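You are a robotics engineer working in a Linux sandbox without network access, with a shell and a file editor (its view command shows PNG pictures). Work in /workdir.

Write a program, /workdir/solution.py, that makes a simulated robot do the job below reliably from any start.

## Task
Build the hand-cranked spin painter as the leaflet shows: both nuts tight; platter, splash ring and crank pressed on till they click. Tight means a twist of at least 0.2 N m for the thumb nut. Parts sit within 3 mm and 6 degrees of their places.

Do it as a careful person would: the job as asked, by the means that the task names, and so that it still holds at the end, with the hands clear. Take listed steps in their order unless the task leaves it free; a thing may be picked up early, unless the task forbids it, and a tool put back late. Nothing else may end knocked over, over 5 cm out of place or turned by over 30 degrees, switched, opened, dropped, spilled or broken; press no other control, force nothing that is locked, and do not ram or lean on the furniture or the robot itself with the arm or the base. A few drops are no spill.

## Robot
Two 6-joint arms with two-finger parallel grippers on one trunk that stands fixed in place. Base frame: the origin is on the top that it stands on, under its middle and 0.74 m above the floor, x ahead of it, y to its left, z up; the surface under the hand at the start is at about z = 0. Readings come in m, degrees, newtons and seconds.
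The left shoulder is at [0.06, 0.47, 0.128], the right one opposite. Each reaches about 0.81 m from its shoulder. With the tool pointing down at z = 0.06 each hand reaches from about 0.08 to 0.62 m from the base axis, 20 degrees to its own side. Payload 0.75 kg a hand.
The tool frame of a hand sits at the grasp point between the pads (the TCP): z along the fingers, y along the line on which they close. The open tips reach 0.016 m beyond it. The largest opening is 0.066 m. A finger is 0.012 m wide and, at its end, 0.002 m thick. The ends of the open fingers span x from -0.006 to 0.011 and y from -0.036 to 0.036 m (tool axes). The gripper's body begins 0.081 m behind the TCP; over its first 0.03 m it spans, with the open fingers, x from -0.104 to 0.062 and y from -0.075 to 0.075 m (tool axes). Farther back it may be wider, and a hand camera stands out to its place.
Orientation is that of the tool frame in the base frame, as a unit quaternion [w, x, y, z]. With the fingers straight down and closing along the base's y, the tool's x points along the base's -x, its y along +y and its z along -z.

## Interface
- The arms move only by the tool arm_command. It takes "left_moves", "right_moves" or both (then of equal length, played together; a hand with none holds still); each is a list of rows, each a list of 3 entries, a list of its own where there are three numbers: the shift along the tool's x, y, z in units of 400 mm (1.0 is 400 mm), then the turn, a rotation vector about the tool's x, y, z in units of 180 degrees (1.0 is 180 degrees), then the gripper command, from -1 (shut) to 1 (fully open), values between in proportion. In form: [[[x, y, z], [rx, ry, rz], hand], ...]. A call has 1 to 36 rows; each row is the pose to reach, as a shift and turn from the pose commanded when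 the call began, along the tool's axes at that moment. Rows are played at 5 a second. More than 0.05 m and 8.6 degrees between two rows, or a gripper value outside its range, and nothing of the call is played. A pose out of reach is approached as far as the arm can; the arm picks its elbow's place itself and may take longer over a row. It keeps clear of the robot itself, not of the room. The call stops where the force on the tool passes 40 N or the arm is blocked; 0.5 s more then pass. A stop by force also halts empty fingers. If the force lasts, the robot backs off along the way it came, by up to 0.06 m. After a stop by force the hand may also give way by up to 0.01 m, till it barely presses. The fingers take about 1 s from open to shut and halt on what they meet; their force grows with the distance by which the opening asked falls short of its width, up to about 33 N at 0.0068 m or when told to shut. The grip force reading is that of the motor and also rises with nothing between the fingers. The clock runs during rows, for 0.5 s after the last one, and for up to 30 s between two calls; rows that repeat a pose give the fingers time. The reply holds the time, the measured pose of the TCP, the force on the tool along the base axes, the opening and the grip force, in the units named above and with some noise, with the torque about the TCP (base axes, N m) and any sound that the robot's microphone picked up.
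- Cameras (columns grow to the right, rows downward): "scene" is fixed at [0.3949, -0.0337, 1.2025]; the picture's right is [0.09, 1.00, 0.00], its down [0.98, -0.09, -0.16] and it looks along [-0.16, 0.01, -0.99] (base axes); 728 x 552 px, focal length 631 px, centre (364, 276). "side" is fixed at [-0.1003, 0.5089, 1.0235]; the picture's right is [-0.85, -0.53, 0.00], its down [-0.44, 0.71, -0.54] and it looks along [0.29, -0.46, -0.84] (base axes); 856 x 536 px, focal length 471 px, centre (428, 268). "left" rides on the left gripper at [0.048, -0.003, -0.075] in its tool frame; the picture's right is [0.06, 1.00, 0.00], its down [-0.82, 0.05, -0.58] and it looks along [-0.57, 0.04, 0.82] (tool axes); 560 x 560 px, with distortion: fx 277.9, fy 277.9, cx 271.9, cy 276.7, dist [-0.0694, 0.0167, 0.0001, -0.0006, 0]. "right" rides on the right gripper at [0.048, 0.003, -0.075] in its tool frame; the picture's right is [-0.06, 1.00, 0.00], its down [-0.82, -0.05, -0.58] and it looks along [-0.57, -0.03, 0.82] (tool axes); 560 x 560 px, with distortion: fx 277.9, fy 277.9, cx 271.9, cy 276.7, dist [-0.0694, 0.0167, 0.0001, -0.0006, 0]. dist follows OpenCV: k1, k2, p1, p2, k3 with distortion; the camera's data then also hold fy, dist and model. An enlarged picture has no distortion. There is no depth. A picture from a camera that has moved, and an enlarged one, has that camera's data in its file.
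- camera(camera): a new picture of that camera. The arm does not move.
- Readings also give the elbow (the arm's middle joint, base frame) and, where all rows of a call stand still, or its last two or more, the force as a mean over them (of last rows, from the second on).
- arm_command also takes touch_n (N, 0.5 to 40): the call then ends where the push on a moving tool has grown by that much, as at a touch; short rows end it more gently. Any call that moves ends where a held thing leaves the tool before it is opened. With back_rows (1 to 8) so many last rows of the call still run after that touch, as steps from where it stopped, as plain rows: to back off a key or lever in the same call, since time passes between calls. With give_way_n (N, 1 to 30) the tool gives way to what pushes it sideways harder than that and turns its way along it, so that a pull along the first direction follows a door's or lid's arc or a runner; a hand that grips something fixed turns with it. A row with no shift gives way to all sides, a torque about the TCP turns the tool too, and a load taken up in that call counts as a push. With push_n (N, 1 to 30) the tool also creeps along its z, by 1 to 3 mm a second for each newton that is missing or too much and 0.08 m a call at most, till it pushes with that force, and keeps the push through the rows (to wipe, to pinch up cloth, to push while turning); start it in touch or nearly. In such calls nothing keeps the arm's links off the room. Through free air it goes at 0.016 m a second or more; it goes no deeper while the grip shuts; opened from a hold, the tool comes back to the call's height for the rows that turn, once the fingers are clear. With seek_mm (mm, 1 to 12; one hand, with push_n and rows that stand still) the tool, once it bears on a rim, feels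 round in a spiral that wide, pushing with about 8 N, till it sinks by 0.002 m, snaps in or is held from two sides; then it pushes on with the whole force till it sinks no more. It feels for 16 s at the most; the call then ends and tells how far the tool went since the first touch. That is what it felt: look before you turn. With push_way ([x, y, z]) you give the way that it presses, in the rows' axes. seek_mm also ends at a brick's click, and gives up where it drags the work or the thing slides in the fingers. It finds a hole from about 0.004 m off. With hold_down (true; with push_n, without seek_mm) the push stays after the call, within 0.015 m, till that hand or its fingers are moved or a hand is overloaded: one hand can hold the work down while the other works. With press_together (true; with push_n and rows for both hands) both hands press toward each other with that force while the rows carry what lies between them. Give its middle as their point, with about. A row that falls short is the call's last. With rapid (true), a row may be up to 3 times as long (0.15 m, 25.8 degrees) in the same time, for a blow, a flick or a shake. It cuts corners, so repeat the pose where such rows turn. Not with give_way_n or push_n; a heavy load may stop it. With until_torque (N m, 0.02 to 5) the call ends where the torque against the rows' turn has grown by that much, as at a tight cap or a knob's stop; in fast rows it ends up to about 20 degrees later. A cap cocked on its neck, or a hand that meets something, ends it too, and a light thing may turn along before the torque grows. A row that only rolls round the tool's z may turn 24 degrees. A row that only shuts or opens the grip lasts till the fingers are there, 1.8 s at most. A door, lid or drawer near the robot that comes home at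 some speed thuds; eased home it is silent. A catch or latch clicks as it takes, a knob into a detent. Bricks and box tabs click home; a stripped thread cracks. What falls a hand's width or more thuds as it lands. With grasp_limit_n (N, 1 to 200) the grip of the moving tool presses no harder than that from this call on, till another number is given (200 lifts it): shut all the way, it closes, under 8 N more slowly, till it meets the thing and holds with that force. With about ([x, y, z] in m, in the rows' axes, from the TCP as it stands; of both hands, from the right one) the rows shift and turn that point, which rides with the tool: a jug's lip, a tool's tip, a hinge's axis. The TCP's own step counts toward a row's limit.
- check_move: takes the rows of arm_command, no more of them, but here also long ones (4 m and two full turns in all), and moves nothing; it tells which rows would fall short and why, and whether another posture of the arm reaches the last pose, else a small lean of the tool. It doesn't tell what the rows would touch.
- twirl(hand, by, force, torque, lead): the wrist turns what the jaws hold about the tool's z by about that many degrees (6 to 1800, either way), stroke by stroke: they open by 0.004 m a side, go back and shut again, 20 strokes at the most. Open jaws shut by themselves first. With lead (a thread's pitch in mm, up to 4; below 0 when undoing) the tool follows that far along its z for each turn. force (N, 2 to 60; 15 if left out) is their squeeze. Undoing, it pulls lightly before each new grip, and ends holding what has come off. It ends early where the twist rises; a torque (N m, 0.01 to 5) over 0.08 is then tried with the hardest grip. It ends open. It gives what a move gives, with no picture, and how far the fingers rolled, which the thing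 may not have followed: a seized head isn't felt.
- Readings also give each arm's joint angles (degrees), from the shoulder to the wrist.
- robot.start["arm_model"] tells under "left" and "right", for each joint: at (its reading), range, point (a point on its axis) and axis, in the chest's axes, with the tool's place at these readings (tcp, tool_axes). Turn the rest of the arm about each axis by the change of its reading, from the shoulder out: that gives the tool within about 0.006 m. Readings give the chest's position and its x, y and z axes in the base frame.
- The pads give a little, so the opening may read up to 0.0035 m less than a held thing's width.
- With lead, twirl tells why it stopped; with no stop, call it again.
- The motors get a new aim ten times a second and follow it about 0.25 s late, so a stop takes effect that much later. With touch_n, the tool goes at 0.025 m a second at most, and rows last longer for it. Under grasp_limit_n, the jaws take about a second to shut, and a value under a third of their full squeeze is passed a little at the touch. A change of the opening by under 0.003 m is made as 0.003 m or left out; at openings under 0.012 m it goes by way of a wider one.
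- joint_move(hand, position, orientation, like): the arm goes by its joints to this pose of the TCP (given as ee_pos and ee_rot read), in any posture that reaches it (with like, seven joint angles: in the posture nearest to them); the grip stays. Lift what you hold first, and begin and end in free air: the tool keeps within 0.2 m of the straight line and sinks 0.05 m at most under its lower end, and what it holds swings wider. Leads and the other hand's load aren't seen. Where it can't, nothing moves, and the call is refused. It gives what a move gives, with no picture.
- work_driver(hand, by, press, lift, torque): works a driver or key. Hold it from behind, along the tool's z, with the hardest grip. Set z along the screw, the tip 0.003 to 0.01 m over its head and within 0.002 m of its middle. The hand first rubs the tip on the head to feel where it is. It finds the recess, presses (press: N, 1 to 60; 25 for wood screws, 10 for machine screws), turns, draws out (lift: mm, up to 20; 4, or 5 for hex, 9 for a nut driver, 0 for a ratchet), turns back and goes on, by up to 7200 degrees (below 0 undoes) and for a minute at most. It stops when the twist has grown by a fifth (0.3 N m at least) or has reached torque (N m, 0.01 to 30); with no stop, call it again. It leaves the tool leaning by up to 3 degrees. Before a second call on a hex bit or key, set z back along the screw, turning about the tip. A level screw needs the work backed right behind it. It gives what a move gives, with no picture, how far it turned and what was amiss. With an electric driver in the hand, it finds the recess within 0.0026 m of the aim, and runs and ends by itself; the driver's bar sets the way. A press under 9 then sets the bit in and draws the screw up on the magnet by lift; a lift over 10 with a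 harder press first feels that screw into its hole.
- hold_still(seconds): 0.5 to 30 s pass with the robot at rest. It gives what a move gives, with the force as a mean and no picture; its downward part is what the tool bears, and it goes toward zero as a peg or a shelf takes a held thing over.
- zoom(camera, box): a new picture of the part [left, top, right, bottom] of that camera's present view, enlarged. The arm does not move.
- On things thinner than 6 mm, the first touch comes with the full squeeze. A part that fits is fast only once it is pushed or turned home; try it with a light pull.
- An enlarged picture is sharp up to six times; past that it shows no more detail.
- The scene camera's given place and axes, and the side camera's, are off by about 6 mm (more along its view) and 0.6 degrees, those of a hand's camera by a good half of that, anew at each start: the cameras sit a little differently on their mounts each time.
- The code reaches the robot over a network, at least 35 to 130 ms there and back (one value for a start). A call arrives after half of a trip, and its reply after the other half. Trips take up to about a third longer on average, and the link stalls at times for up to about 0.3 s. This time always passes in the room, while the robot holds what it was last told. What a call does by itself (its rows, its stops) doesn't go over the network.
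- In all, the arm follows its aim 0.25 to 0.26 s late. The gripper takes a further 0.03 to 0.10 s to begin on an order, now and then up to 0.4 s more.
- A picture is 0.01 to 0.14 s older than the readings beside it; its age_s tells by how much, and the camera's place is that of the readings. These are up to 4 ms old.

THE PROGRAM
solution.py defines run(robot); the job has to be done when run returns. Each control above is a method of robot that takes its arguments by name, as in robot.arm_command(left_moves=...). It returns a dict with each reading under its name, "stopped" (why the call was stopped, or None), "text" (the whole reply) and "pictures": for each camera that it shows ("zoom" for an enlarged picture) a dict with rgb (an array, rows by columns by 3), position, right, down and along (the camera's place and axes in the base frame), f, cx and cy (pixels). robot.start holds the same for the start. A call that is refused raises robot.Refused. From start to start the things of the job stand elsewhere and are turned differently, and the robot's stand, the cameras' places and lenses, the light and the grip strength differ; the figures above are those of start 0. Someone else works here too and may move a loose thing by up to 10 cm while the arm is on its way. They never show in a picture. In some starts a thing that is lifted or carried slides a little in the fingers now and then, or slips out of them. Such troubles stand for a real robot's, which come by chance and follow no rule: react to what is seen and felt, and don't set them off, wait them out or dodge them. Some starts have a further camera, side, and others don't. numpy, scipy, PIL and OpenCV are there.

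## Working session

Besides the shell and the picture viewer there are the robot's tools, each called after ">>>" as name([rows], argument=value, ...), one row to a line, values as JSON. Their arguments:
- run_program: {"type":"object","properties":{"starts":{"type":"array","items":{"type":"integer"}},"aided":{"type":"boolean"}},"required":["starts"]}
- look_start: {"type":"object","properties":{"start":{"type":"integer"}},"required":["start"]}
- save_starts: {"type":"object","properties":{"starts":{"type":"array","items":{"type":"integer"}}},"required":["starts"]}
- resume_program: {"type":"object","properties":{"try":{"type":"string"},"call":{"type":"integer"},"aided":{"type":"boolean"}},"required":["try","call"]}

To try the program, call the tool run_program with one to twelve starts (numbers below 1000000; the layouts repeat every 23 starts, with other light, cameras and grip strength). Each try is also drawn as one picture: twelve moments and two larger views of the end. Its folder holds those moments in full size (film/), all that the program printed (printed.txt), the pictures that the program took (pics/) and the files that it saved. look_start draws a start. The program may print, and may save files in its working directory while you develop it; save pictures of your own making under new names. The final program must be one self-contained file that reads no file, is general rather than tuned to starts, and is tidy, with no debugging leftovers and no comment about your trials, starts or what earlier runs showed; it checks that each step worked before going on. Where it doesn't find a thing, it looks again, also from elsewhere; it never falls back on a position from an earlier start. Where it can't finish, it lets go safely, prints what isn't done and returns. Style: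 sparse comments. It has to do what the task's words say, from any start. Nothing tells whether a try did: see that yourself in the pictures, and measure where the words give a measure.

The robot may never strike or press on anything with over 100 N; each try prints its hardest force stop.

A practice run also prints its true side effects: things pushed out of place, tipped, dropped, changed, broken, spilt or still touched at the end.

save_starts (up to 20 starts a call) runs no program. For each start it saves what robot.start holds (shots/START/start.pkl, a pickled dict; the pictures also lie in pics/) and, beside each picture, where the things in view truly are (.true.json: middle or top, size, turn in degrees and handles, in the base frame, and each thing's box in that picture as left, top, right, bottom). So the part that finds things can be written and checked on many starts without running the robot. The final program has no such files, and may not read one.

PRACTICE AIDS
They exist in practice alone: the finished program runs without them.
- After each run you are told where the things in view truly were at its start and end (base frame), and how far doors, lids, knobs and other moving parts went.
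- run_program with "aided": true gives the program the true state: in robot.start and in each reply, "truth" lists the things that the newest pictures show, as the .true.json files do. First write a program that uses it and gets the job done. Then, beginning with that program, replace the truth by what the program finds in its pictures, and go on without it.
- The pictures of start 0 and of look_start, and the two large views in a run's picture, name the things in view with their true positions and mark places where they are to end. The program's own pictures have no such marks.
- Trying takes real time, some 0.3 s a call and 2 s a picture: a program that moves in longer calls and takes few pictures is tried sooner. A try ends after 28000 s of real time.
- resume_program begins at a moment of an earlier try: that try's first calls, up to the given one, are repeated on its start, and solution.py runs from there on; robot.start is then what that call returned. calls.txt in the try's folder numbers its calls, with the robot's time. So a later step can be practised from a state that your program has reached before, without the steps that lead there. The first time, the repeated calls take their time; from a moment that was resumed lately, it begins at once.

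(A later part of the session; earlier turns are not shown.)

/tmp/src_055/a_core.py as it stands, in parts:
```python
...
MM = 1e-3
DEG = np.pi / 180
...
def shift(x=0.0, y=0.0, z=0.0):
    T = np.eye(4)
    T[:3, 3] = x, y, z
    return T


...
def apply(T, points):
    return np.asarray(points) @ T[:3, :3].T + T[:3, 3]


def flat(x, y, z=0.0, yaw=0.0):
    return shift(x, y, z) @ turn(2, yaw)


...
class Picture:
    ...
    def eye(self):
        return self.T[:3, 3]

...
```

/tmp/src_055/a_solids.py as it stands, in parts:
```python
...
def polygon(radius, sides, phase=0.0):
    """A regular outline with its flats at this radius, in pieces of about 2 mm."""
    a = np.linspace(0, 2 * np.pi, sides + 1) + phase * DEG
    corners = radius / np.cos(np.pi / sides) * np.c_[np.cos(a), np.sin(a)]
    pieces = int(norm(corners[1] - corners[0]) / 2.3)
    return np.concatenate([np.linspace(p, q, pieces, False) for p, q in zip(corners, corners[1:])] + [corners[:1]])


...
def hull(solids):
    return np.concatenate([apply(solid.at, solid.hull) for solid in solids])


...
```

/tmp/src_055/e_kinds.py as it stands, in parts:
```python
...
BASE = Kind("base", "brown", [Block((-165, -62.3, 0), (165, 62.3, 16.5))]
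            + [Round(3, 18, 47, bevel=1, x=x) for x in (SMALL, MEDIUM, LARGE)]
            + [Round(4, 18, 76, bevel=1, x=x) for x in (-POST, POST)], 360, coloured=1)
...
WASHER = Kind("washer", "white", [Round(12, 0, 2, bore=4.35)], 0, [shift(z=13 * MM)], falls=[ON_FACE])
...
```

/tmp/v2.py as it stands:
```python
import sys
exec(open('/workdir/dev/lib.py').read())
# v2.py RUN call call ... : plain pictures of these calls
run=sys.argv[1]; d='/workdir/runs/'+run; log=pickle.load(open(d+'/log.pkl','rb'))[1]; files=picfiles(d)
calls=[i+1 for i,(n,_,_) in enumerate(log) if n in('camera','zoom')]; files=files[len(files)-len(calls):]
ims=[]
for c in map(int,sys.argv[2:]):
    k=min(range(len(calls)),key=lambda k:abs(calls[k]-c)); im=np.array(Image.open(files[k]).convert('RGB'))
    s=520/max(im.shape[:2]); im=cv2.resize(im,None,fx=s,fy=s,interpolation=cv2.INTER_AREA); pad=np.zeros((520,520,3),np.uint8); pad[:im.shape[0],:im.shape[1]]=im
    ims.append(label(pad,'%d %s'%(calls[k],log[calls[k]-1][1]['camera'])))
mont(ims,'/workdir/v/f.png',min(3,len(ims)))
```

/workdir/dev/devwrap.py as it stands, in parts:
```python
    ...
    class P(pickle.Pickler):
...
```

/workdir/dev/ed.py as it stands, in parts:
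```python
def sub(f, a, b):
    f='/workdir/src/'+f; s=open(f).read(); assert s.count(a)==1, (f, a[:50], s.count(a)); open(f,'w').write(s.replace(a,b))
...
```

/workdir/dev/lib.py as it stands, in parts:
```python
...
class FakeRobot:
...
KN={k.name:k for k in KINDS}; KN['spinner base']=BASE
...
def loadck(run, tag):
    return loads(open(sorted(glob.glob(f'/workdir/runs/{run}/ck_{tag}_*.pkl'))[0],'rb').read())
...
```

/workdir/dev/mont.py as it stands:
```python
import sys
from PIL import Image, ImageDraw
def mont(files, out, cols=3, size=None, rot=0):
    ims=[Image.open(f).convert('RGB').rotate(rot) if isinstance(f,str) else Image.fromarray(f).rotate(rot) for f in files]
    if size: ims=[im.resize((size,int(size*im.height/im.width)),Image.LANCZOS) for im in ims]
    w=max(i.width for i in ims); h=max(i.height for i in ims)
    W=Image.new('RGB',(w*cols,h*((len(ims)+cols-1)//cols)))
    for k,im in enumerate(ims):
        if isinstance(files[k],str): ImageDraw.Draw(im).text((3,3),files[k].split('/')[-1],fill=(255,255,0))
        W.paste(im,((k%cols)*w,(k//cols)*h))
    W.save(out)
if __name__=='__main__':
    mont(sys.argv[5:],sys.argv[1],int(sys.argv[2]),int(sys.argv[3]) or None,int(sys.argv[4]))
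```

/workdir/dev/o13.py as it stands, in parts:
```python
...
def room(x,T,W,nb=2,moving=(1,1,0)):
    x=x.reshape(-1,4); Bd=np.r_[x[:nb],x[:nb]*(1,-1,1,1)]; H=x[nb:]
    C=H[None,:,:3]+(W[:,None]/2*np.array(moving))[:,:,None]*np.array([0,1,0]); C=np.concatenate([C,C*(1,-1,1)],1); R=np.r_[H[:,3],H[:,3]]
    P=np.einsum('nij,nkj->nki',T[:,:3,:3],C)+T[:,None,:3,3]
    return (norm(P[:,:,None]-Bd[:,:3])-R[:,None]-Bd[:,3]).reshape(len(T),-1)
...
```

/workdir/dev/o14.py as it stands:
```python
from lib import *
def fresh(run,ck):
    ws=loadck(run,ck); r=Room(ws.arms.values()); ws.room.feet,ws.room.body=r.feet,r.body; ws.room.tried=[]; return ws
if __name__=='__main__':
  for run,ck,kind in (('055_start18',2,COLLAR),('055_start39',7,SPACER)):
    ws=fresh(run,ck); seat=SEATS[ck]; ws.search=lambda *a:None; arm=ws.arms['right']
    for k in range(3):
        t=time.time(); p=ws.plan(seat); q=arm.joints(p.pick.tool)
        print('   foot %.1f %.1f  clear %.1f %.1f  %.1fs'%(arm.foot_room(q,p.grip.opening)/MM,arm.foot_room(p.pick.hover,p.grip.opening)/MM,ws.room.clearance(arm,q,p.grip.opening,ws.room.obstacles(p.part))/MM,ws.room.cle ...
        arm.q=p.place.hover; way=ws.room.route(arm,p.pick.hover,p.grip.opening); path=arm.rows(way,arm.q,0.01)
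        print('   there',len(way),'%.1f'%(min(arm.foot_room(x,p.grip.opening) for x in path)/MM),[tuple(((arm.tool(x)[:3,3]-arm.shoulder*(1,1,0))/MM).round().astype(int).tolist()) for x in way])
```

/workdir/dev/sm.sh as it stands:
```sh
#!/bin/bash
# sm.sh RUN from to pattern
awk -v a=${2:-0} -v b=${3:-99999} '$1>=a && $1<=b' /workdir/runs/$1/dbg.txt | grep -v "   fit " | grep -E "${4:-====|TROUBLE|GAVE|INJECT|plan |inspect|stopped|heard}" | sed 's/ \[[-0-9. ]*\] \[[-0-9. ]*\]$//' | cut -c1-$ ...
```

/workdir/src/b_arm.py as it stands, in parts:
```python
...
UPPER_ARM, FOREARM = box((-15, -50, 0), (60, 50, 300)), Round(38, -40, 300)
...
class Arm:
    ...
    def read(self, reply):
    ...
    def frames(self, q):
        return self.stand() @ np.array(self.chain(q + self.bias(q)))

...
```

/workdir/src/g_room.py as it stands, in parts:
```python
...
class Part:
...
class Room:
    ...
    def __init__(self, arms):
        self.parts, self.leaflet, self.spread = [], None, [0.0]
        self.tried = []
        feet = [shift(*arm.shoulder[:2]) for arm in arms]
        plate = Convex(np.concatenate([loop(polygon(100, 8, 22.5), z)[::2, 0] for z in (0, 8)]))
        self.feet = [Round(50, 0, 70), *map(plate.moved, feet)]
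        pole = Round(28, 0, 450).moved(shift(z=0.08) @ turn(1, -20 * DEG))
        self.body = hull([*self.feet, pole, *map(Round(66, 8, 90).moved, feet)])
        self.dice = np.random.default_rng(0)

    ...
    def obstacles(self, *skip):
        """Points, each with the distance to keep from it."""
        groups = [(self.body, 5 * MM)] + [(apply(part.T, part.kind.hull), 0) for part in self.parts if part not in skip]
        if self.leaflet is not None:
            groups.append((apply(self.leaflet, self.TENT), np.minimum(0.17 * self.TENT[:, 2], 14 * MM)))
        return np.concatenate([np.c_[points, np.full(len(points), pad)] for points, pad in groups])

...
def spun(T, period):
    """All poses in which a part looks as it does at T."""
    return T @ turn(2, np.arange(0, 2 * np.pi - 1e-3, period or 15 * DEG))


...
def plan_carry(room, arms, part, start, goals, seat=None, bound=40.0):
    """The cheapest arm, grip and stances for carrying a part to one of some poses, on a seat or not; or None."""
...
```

```bash
cd /workdir/dev; export PYTHONPATH=.:$PYTHONPATH; cat > /tmp/p.py <<'EOF'
from ed import *
sub('g_room.py', "polygon(100, 8, 22.5)", "polygon(102, 8, 22.5)")
sub('g_room.py', "self.body = hull([*self.feet, pole,", "self.body = hull([self.feet[0], pole,")
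sub('g_room.py', '''        groups = [(self.body, 5 * MM)] + [(apply(part.T, part.kind.hull), 0) for part in self.parts if part not in skip]
''', '''        groups = [(self.body, 5 * MM), (hull(self.feet), 0)]
        groups += [(apply(part.T, part.kind.hull), 0) for part in self.parts if part not in skip]
''')
EOF
python /tmp/p.py; cat > o15.py <<'EOF'
from o14 import *
from multiprocessing import Pool
def one(job):
    name,r=job; kind=KN[name]
    ws=fresh('055_start18',2); room=ws.room; room.parts=[p for p in room.parts if p.kind is BASE]; arm=ws.arms['right']; row=[]; rng=np.random.default_rng(0)
    for b in (-100,-80,-67,-45,-22,0,22,45,67,90,105):
        part=Part(kind,flat(*(arm.shoulder[:2]+r*MM*np.array([np.cos(b*DEG),np.sin(b*DEG)])),0,rng.uniform(0,6.28))@(kind.rests[0] if kind is not WASHER else np.eye(4)))
        p=plan_carry(room,[arm],part,part.T,spun(shift(0.42,-0.45),0),None,60)
        row.append('%4.0f'%p.cost if p else '   -')
    return '%-20s r=%d %s'%(name,r,' '.join(row))
jobs=[('axle collar',120),('long spacer',120),('thumb nut',122),('washer',122),('small gear',126),('medium gear',142),('large gear',162),('small blank canvas',140),('platter',150),('crank',140),('splash ring',176),('splash tub',172)]
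with Pool(2) as P:
    for r in P.imap(one,jobs): print(r,flush=True)
EOF
time python o15.py; python o14.py | grep -A1 plan | head -2
```

```text
axle collar          r=120    9    6    5    8    9    8   10    8    5    8   10
long spacer          r=120    5    4    4   17    6    4    -    -    4    4   11
thumb nut            r=122    9    8    4    8    9    6    9    8    4    8    9
washer               r=122    -    -    -    -    -    -    -    -    -    -    -
small gear           r=126    4    4    4    4    4    4    4    4    4    4    4
medium gear          r=142    1    1    1    1    1    1    1    1    1    1    1
large gear           r=162    0    0    0    0    0    0    0    0    0    0    0
small blank canvas   r=140    8    3    1    8    6    8    -    4    6    4    2
platter              r=150    3    1    0    3    2    2    1    1    1    1    1
crank                r=140    -    -   23   21    -    -    -    -   22    -    -
splash ring          r=176    0    0    0    0    0    0    0    0    0    0    0
splash tub           r=172    0    0    0    0    0    0    0    0    0    0    0
plan axle collar [126.5 -569.8 0.0 | 0.0 tilt 0.0] direct right 6.2 4.4 1.8 [-58. -12. 151.   1.  60.   7.] [ 42.  16. 110.   0.  74.   4.]
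   foot 1.9 11.9  clear 1.9 11.9  2.0s
real	0m11.686s
user	0m22.216s
sys	0m0.142s
```

```bash
cd /workdir/dev; ./sm.sh 055_start20 0 2000 "====|TROUBLE|plan |arm_command\]|joint_move" 260 | grep -B3 -A1 "TROUBLE" | cut -c1-260; ./sm.sh 055_start21 0 330 "====|TROUBLE|plan |inspect|arm_command\]|approach" 200 | grep -B4 TROUBLE
```

```text
 322 plan long spacer [166.8 -85.2 0.0 | 0.0 tilt 0.0] direct left 0.5 0.5 0.0
 380 ==== seat 7 long spacer real 609 clock 431.2
 380 plan long spacer [158.9 -205.6 0.0 | 0.0 tilt 0.0] direct right 0.0 0.0 0.0
 386 TROUBLE the long spacer was not where it had been seen 
 404 plan long spacer [140.0 -301.3 0.0 | 0.0 tilt 0.0] direct right 0.0 0.0 0.0
 408    [arm_command] the right upper arm leant on something, up to 37 N | stopped in row 20 (right hand): the arm was blocked (upper arm on something outside); the commanded pose is now the measured one
 408 TROUBLE the arm did not get where it was sent 
 411    [arm_command] the right upper arm leant on something, up to 43 N | stopped in row 3 (right hand): the arm was blocked (upper arm on something outside); the commanded pose is now the measured one
 429 plan long spacer [140.0 -301.3 0.0 | 0.0 tilt 0.0] direct right 0.0 0.0 0.0
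 433    [arm_command] the right upper arm leant on something, up to 39 N | stopped in row 20 (right hand): the arm was blocked (upper arm on something outside); the commanded pose is now the measured one
 433 TROUBLE the arm did not get where it was sent 
 436    [arm_command] the right upper arm leant on something, up to 36 N
--
 525 plan bridge plate [411.6 18.4 12.0 | -90.2 tilt 0.0] direct left 0.9 0.5 0.5
 624 ==== seat 9 washer real 1208 clock 712.9
 624 plan washer [500.6 -92.9 13.0 | 0.0 tilt 0.0] direct right 13.2 5.4 7.7
 626 TROUBLE the arm did not get where it was sent 
 646 plan washer [500.5 -145.0 13.0 | 0.0 tilt 0.0] direct right 15.1 5.2 9.8
--
1006 plan splash tub [137.2 257.9 0.0 | 0.0 tilt 0.0] direct left 0.1 0.0 0.1
1055 ==== seat 14 platter real 2368 clock 1297.3
1055 plan platter [348.6 437.1 0.0 | 82.1 tilt 0.0] direct left 0.0 0.0 0.0
1068 TROUBLE the fingers missed the platter 
1086 plan platter [348.1 437.3 0.0 | 11.3 tilt 0.0] direct left 0.0 0.0 0.0
  80    approach
  81    approach
  82    approach
  83    approach
  83 TROUBLE the hand met something on its way down 
--
 203    approach
 204    approach
 205    approach
 206    approach
 206 TROUBLE the hand met something on its way down 
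--
 238    approach
 239    approach
 240    approach
 241    approach
 241 TROUBLE the hand met something on its way down 
```

```bash
cd /workdir/dev; export PYTHONPATH=.:$PYTHONPATH; grep -c "leant on" ../runs/0*/dbg.txt | grep -v ":0"; grep -h "leant on" ../runs/0[45]*/dbg.txt | cut -c1-110; cat > o16.py <<'EOF'
from lib import *
run='055_start20'; ws=loadck(run,7); print(sorted(np.round(ws.room.spread,3))[:3]); a=ws.arms['right']
log=FakeRobot('/workdir/runs/'+run).log
for i,(name,kw,r) in enumerate(log):
    if 'right_ee_pos' in r and (400<i+1<460 or 622<i+1<630) and ('right_moves' in kw or kw.get('hand')=='right'):
        a.read(r); sh,el,wr,to=a.frames(a.q); P=apply(sh,UPPER_ARM.hull)
        print(i+1,name,len(kw.get('right_moves',[])),(a.q/DEG).round(),'elbow',el[:3,3]/MM,'ymin %.0f'%(P[:,1].min()/MM),'tool',to[:3,3]/MM,'leant' in r['text'],r['stopped'] and r['stopped'][:20], 'aim' )
EOF
python o16.py | cut -c1-200; grep -E "^ (404|429|624|646) plan" ../runs/055_start20/dbg.txt; python /tmp/v2.py 055_start20 412 413 414
```

```text
../runs/008_start0/dbg.txt:9
../runs/010_start1/dbg.txt:1
../runs/010_start3/dbg.txt:2
../runs/055_start20/dbg.txt:10
 408    [arm_command] the right upper arm leant on something, up to 37 N | stopped in row 20 (right hand): the
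 411    [arm_command] the right upper arm leant on something, up to 43 N | stopped in row 3 (right hand): the 
 433    [arm_command] the right upper arm leant on something, up to 39 N | stopped in row 20 (right hand): the
 436    [arm_command] the right upper arm leant on something, up to 36 N
 437    [arm_command] the right upper arm leant on something, up to 44 N
 457    [arm_command] the right upper arm leant on something, up to 29 N
 459    [arm_command] the right upper arm leant on something, up to 36 N
 460    [arm_command] the right upper arm leant on something, up to 23 N
 473    [arm_command] the right upper arm leant on something, up to 20 N
 475    [arm_command] the right upper arm leant on something, up to 25 N
[np.float64(-0.489), np.float64(-0.384), np.float64(-0.293)]
405 arm_command 12 [ 58.  13.  91.  -1.  75. -28.] elbow [ 131.07 -365.32  407.53] ymin -509 tool [ 287.89 -119.93  135.67] False None aim
408 arm_command 20 [ 65. -21. 142.  -1.  59.  -8.] elbow [  40.04 -521.7   429.28] ymin -605 tool [ 148.17 -289.92   76.72] True stopped in row 20 (r aim
409 joint_move 0 [ 65. -21. 142.  -1.  59.  -8.] elbow [  40.02 -521.74  429.27] ymin -606 tool [ 148.38 -289.53   76.81] False None aim
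410 arm_command 4 [ 65. -21. 142.  -1.  59.  -8.] elbow [  40.04 -521.69  429.28] ymin -605 tool [ 148.39 -289.49   76.91] False None aim
411 arm_command 3 [ 65. -21. 139.  -2.  65.  -8.] elbow [  40.03 -521.8   429.26] ymin -606 tool [ 148.99 -289.     93.78] True stopped in row 3 (ri aim
412 joint_move 0 [ 65. -21. 139.  -2.  65.  -8.] elbow [  40.09 -521.77  429.27] ymin -606 tool [ 149.05 -288.9    93.79] False None aim
413 arm_command 11 [ 11. -11. 100.  -1.  90.  14.] elbow [  64.32 -470.08  434.46] ymin -533 tool [ 359.84 -413.76  239.84] False None aim
430 arm_command 16 [ 58.  13.  92.  -1.  75. -58.] elbow [ 129.44 -367.14  408.61] ymin -509 tool [ 286.11 -120.21  135.96] False None aim
433 arm_command 20 [ 65. -21. 142.  -1.  60.  19.] elbow [  39.86 -521.75  429.26] ymin -606 tool [ 148.98 -288.27   78.8 ] True stopped in row 20 (r aim
434 joint_move 0 [ 65. -21. 142.  -1.  60.  18.] elbow [  39.86 -521.74  429.26] ymin -606 tool [ 149.07 -288.09   78.9 ] False None aim
435 arm_command 4 [ 65. -21. 142.  -1.  60.  18.] elbow [  39.85 -521.79  429.25] ymin -606 tool [ 149.08 -287.99   78.99] False None aim
436 arm_command 3 [ 65. -21. 139.  -1.  65.  18.] elbow [  39.9  -521.79  429.26] ymin -606 tool [ 149.29 -287.3    94.78] True None aim
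437 arm_command 10 [ 13.  -9. 100.  -3.  90.  15.] elbow [  71.78 -468.47  434.31] ymin -533 tool [ 361.89 -413.15  230.82] True None aim
454 arm_command 11 [57. 15. 93. -1. 74. 32.] elbow [ 136.22 -360.13  404.19] ymin -510 tool [ 289.78 -126.97  115.7 ] False None aim
457 arm_command 22 [ 66. -21. 146.  -1.  58. -36.] elbow [  40.72 -521.93  429.29] ymin -605 tool [ 138.15 -303.35   62.95] True None aim
459 arm_command 1 [ 66. -21. 146.  -1.  58. -36.] elbow [  40.68 -522.01  429.27] ymin -606 tool [ 138.67 -302.94   63.42] True None aim
626 arm_command 24 [70. 54. 36.  0. 62.  1.] elbow [ 159.99 -211.8   259.98] ymin -496 tool [294.9  157.09  84.64] False None aim
627 joint_move 0 [70. 54. 36. -0. 62.  1.] elbow [ 160.39 -211.12  258.33] ymin -496 tool [295.45 155.8   81.02] False None aim
628 arm_command 4 [70. 54. 36.  0. 63.  1.] elbow [ 160.41 -211.27  258.61] ymin -496 tool [294.66 155.83  82.84] False None aim
629 arm_command 2 [70. 54. 31.  0. 67.  1.] elbow [ 160.64 -210.62  257.13] ymin -496 tool [295.43 157.49 109.33] False None aim
 404 plan long spacer [140.0 -301.3 0.0 | 0.0 tilt 0.0] direct right 0.0 0.0 0.0 [ 66. -18. 149.  -1.  49.  -6.] [ 57.  18. 100.  -1.  61. -28.]
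 429 plan long spacer [140.0 -301.3 0.0 | 0.0 tilt 0.0] direct right 0.0 0.0 0.0 [ 65. -18. 149.  -1.  49.  23.] [ 58.  18. 100.  -1.  61. -58.]
 624 plan washer [500.6 -92.9 13.0 | 0.0 tilt 0.0] direct right 13.2 5.4 7.7 [ 43.  34.  85. -13.  32.  25.] [70. 53. 39. -0. 57.  1.]
 646 plan washer [500.5 -145.0 13.0 | 0.0 tilt 0.0] direct right 15.1 5.2 9.8 [ 48.  40.  74. -34.  63. -85.] [  73.   52.   42.  -11.   57. -158.]
```

View /workdir/v/f.png

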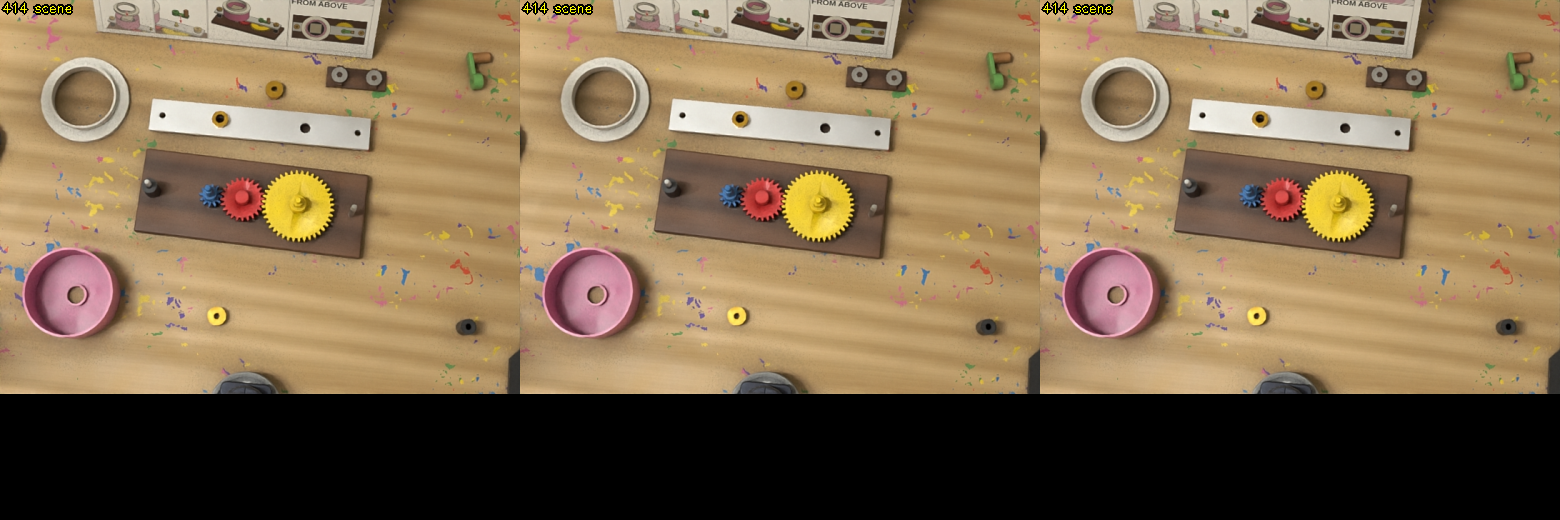

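```bash
cd /workdir; ls; wc -l src/*.py; ls dev | head -100
```

```text
dev
pics
runs
shots
solution.py
src
start0
v
   159 src/a_core.py
   167 src/a_solids.py
   266 src/b_arm.py
    97 src/c_calib.py
    98 src/d_fit.py
   146 src/e_kinds.py
   253 src/f_find.py
   261 src/g_room.py
   213 src/h_survey.py
   220 src/i_hands.py
   437 src/j_build.py
  2317 total
an.py
ba.py
base0.py
c1.py
calrun.py
col.pkl
d1.py
d2.py
d3.py
devwrap.py
dims.py
e1.py
e10.py
e11.py
e12.py
e2.py
e3.py
e4.py
e5.py
e6.py
e7.py
e8.py
e9.py
ed.py
f1.py
f2.py
final.py
fitk.py
fuzz.py
g1.py
g2.py
g3.pkl
g3.py
g4.py
h1.py
h2.py
inject.py
kin0.py
l1.py
l2.py
l3.py
last.py
lg.py
lib.py
m1.py
m2.py
main.py
maindrop.py
mainnoside.py
mainslip.py
mk.py
mkfinal.py
mont.py
names.py
o1.py
o10.py
o11.py
o12.py
o13.py
o14.py
o15.py
o16.py
o2.py
o3.py
o4.py
o5.py
o6.py
o7.py
o8.py
o9.py
p1.py
p2.py
p3.py
p4.py
p5.py
p6.py
p7.py
q1.py
q2.py
q3.py
q4.py
q5.py
q6.py
r1.py
r2.py
r3.py
s.sh
s1.py
s2.py
s3.py
s4.py
s5.py
s6.py
selfcol.py
selfcol2.py
sm.sh
stiff.py
t1.py
t2.py
t3.py
```

```bash
cd /workdir; cat src/g_room.py
```

```text
# ---------------------------------------------------------------- room and routes

class Part:
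    def __init__(self, kind, T, score=1.0):
        self.kind, self.T, self.score, self.fitted = kind, T, score, False

    @property
    def solids(self):
        return placed(self.kind.solids, self.T)

    @property
    def footprint(self):
        return footprint(apply(self.T, self.kind.hull))

    @property
    def perched(self):
        return not self.fitted and self.kind.perched(self.T)

    @property
    def support(self):
        """The kind of rest that must be under the part for it to lie at its height, if any."""
        return STACKS.get(self.kind) if self.T[2, 3] > 4 * MM and not self.perched else None


def footprint(points):
    return cv2.convexHull((points[:, :2] / MM).astype(np.float32))


def overlap(a, b):
    return cv2.intersectConvexConvex(a, b)[0] / min(cv2.contourArea(a), cv2.contourArea(b))


class Room:
    """What stands on the table, and ways for an arm to get past it."""

    SHEET = np.mgrid[0:1, -0.21:0.211:0.015, 0:0.31:0.015].reshape(3, -1).T
    TENT = np.r_[apply(turn(1, 30 * DEG), SHEET), apply(shift(0.305) @ turn(1, -30 * DEG), SHEET)]
    CRUISE = 0.085

    def __init__(self, arms):
        self.parts, self.leaflet, self.spread = [], None, [0.0]
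        self.tried = []
        feet = [shift(*arm.shoulder[:2]) for arm in arms]
        plate = Convex(np.concatenate([loop(polygon(102, 8, 22.5), z)[::2, 0] for z in (0, 8)]))
        self.feet = [Round(50, 0, 70), *map(plate.moved, feet)]
        pole = Round(28, 0, 450).moved(shift(z=0.08) @ turn(1, -20 * DEG))
        self.body = hull([self.feet[0], pole, *map(Round(66, 8, 90).moved, feet)])
        self.dice = np.random.default_rng(0)

    def solids(self, *skip):
        return [solid for part in self.parts if part not in skip for solid in part.solids]

    def taken(self):
        """Footprints of the robot and the leaflet."""
        return [footprint(hull([foot])) for foot in self.feet] + [footprint(apply(self.leaflet, self.TENT))]

    def rise(self, part, T):
        """How far over a pose a part has to be to be clear of what stands in or under it."""
        points = hull(self.solids(part))
        inside = box(*np.array([part.kind.hull.min(0) - UP, part.kind.hull.max(0) + UP]) / MM).moved(T).distance(points) < 0
        return HOVER + max(0.0, points[inside, 2].max(initial=0) - T[2, 3]) * upright(T)

    def obstacles(self, *skip):
        """Points, each with the distance to keep from it."""
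        groups = [(self.body, 5 * MM), (hull(self.feet), 0)]
        groups += [(apply(part.T, part.kind.hull), 0) for part in self.parts if part not in skip]
        if self.leaflet is not None:
            groups.append((apply(self.leaflet, self.TENT), np.minimum(0.17 * self.TENT[:, 2], 14 * MM)))
        return np.concatenate([np.c_[points, np.full(len(points), pad)] for points, pad in groups])

    def wall_room(self, arm, shoulder, corners):
        """How far arm and hand keep from the walls that may stand beyond the shoulder, the outermost part and the leaflet."""
        side = np.sign(arm.shoulder[1])
        outermost = max(side * arm.shoulder[1] - 0.02, *(side * y for y in self.spread))
        return min(outermost + 0.11 - (side * corners[:, 1]).max(),
                   outermost + 0.132 - (side * apply(shoulder, UPPER_ARM.hull)[:, 1]).max(),
                   1.0 if self.leaflet is None else self.leaflet[0, 3] + 0.205 - corners[:, 0].max())

    def pace(self, arm, q):
        """How far a row may take the tool on its way to these joints: less near a wall."""
        shoulder, _, _, tool = arm.frames(q)
        return 0.035 if self.wall_room(arm, shoulder, hull(placed(HAND, tool))) > 0.025 else 0.014

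    def clearance(self, arm, q, width, obstacles, load=()):
        """The least room, up to 3 cm, round arm, hand and load; the table is not counted."""
        shoulder, elbow, _, tool = arm.frames(q)
        hand = placed([*HAND, *fingers(width), *load], tool)
        near = obstacles[norm(obstacles[:, :3] - tool[:3, 3]) < 0.26]
        high = obstacles[obstacles[:, 2] > 0.15]
        gaps = [(solid.distance(near[:, :3]) - near[:, 3]).min(initial=0.03) for solid in hand]
        gaps.append((FOREARM.moved(elbow).distance(high[:, :3]) - high[:, 3]).min(initial=0.03))
        corners = hull(hand[:len(HAND)])
        wall = self.wall_room(arm, shoulder, corners)
        return min(*gaps, arm.foot_room(q, width), max(wall, 4 * wall), corners[:, 2].min() - 7 * MM)

    @staticmethod
    def via(arm, q, height, radius):
        """Joints for the tool raised to a height and, as asked or as needed, moved to another distance from the shoulder."""
        T = arm.tool(q)
        T[2, 3] = max(T[2, 3], height)
        out = (T[:3, 3] - arm.shoulder) * (1, 1, 0)
        pulls = norm(out) - (radius or max(norm(out), 0.19)) + np.arange(0, 0.3, 0.01)
        options = arm.joints(np.array([shift(*-pull * unit(out)) for pull in pulls]) @ T)
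        return options[np.isfinite(options[:, 0]).argmax()]

    def route(self, arm, goal, width, load=()):
        """Waypoints from where the arm is to some joints: up, across at cruising height and down, or round about."""
        obstacles, ends = self.obstacles(), np.array([arm.q, goal])
        tools, hand = arm.tool(ends), hull([*fingers(width), *load])
        at_ends = np.array([self.clearance(arm, q, width, obstacles, load) for q in ends])
        lows = np.array([apply(T, hand)[:, 2].min() for T in tools])

        def spare(q):
            T = arm.tool(q)
            away = T[:3, 3] - tools[:, :3, 3]
            over = apply(T, hand)[:, 2].min() - min(self.CRUISE, *(lows + 2 * (norm(away[:, :2]) - 0.025).clip(0)))
            wanted = min(18 * MM, *(at_ends - 2 * MM + 0.15 * norm(away)))
            return over + 8 * MM if over < -8 * MM else self.clearance(arm, q, width, obstacles, load) - wanted

        heights = self.CRUISE + (tools[:, 2, 3] - lows).max() + np.array([0, 0.035, 0.07, 0.11, 0.16])
        usual = [self.via(arm, q, *way) for q in ends for way in itertools.product(heights, (None, 0.45, 0.33))]
        for count, allowance in ((0, 0), (60, 0), (200, -4 * MM)):
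            others = ends + self.dice.normal(size=(count, 2, 6)) * (9, 10, 13, 0, 12, 30) * DEG
            stops = [q for q in [*usual, *others.reshape(-1, 6)] if arm.allows(q) and spare(q) >= allowance]
            way = shortest_way(arm, np.array([*ends, *stops]), lambda q: spare(q) >= allowance)
            if way is not None:
                return way
        raise Failed("there is no clear way for the arm")


def shortest_way(arm, stops, free):
    """The shortest chain of stops from the first to the second along which all joints are free, or None."""
    tips = arm.tool(stops)[:, :3, 3]
    lengths = norm(tips - tips[:, None]) + 0.08 * abs(stops - stops[:, None]).max(-1) + 0.02
    clear = functools.cache(lambda a, b: all(map(free, arm.rows([stops[b]], stops[a], 0.02))))
    for _ in range(300):
        before, chain = dijkstra(lengths, indices=0, return_predecessors=True)[1], [1]
        if before[1] < 0:
            return None
        while chain[0]:
            chain.insert(0, before[chain[0]])
        legs = [sorted(leg) for leg in zip(chain, chain[1:])]
        a, b = next((leg for leg in legs if not clear(*leg)), (0, 0))
        if a == b:
            return list(stops[chain[1:]])
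        lengths[a, b] = lengths[b, a] = 0
    return None


Stance = collections.namedtuple("Stance", "cost tool hover")
Plan = collections.namedtuple("Plan", "cost part goal seat arm grip pick place")
HOVER = 0.022
SURE, LIKELY = 0.75, 0.52
LEAN = 62 * DEG


def spun(T, period):
    """All poses in which a part looks as it does at T."""
    return T @ turn(2, np.arange(0, 2 * np.pi - 1e-3, period or 15 * DEG))


def stances(arm, tools, rise, lean=LEAN):
    """The usable ones of these tool poses, cheapest first, with the joints that hover over each."""
    tools = tools[(-tools[:, 2, 2] > np.cos(lean)) & (abs(tools[:, 2, 1]) < 0.45)]
    if not len(tools):
        return []
    q, hover = arm.joints(tools), arm.joints(np.array([arm.raised(tool, rise) for tool in tools]))
    leans = np.arccos(np.clip(-tools[:, 2, 2], -1, 1))
    costs = (leans / (15 * DEG)) ** 2 + ((50 - hover[:, 2] / DEG).clip(0) / 14) ** 2 + (q[:, 5] / (130 * DEG)) ** 4
    usable = np.isfinite(costs) & (hover[:, 2] > 22 * DEG)
    return sorted((Stance(*s) for s in zip(costs[usable], tools[usable], hover[usable])), key=lambda s: s.cost)


def best_stance(room, arm, options, width, obstacles, bound):
    best = Stance(bound, None, None)
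    for stance in options:
        if stance.cost >= best.cost:
            break
        gap = min(room.clearance(arm, q, width, obstacles) for q in (arm.joints(stance.tool), stance.hover))
        tried = sum(norm(difference(stance.tool, T) * (20, 20, 20, 1, 1, 0.5)) < 0.15 for T in room.tried)
        cost = stance.cost + (max(0.0, 10 * MM - gap) / (5 * MM)) ** 2 + 2 * tried ** 2
        digs = stance.tool[2, 2] > -0.99 and hull(placed(fingers(width)[::2], stance.tool))[:, 2].min() < -2.5 * MM
        if gap > 1.5 * MM and cost < best.cost and not digs:
            best = stance._replace(cost=cost)
    return best if best.tool is not None else None


def pick_rise(kind, T, G):
    """How far over its grip the hand waits and looks."""
    return HOVER + max(0.0, apply(T, kind.hull)[:, 2].max() - (T @ G @ PINCH)[2, 3])


def plan_carry(room, arms, part, start, goals, seat=None, bound=40.0):
    """The cheapest arm, grip and stances for carrying a part to one of some poses, on a seat or not; or None."""
    kind, obstacles, choices, best = part.kind, room.obstacles(part), [], None
    rise, lean = (room.rise(part, goals[0]), seat.lean) if seat else (HOVER, LEAN)
    grips = [grip for grip in GRIPS[kind] if not seat or grip is GRIPS[kind][0] or grip.narrow]
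    for arm, grip in itertools.product(arms, grips):
        for G in grip.tools:
            places = stances(arm, goals @ G, rise, lean)
            picks = places and stances(arm, spun(start, kind.period) @ G, pick_rise(kind, start, G))
            if picks:
                picks = [pick._replace(cost=pick.cost + 10 * grip.narrow) for pick in picks]
                choices.append((picks[0].cost + places[0].cost, arm, grip, G, picks, places))
    for least, arm, grip, G, picks, places in sorted(choices, key=lambda choice: choice[0]):
        if least >= bound:
            break
        pick = best_stance(room, arm, picks, grip.opening, obstacles, bound - places[0].cost)
        place = pick and best_stance(room, arm, places, grip.opening, obstacles, bound - pick.cost)
        if place:
            bound = pick.cost + place.cost
            best = Plan(bound, part, place.tool @ inv(G), seat, arm, grip, pick, place)
    return best


def free_spots(room, arms, part):
    """Some places on the table with room for a part, in easy reach of one arm or of both."""
    spots = np.mgrid[0.08:room.leaflet[0, 3]:0.015, -0.33:0.331:0.015].reshape(2, -1).T
    outlines = room.taken() + [other.footprint for other in room.parts if other is not part]
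    gaps = np.array([min(-cv2.pointPolygonTest(outline, tuple(spot / MM), True) for outline in outlines)
                     for spot in spots]) * MM - part.kind.radius
    spots, crowded = spots[gaps > 0.015], ((0.05 - gaps[gaps > 0.015]).clip(0) / 0.02) ** 2
    reach = np.array([((norm(spots - arm.shoulder[:2]) - 0.38) / 0.1) ** 2 for arm in arms])
    chosen = []
    for costs in (*reach, reach.sum(0)):
        few = []
        for spot in spots[np.argsort(costs + crowded)]:
            if len(few) < 3 and all(norm(spot - other) > 0.06 for other in few):
                few.append(spot)
        chosen += few
    return chosen


def plan_relay(room, arms, part, goals, seat, bound):
    """A first carry to a free spot, from which a second one gets the part to its seat; or None."""
    best = None
    for spot in free_spots(room, arms, part):
        first = plan_carry(room, arms, part, part.T, spun(shift(*spot), 0), None, bound)
        second = first and plan_carry(room, arms, part, first.goal, goals, seat, bound - first.cost)
        if second:
            best = first._replace(cost=first.cost + second.cost)
            bound = best.cost - 0.5
    return best


def plan_turn(room, arms, part, goals, seat, bound):
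    """A carry that leaves a fallen part on its side, and so that a hand can then set it upright; or None."""
    best, rest = None, inv(flat(*part.T[:2, 3], 0.0, yaw_of(part.T))) @ part.T
    if part.T[2, 2] < -0.9 and part.kind.falls:
        rest = part.kind.falls[0]
    for spot in free_spots(room, arms, part):
        for T in spun(shift(*spot), 45 * DEG) @ rest:
            first = plan_carry(room, arms, part, part.T, spun(T, part.kind.period), None, bound)
            second = first and (plan_carry(room, arms, part, T, spun(shift(*spot), 0), None, bound - first.cost)
                                or plan_carry(room, arms, part, T, goals, seat, bound - first.cost))
            if second:
                best = first._replace(cost=first.cost + second.cost)
                bound = best.cost - 0.5
    return best
```

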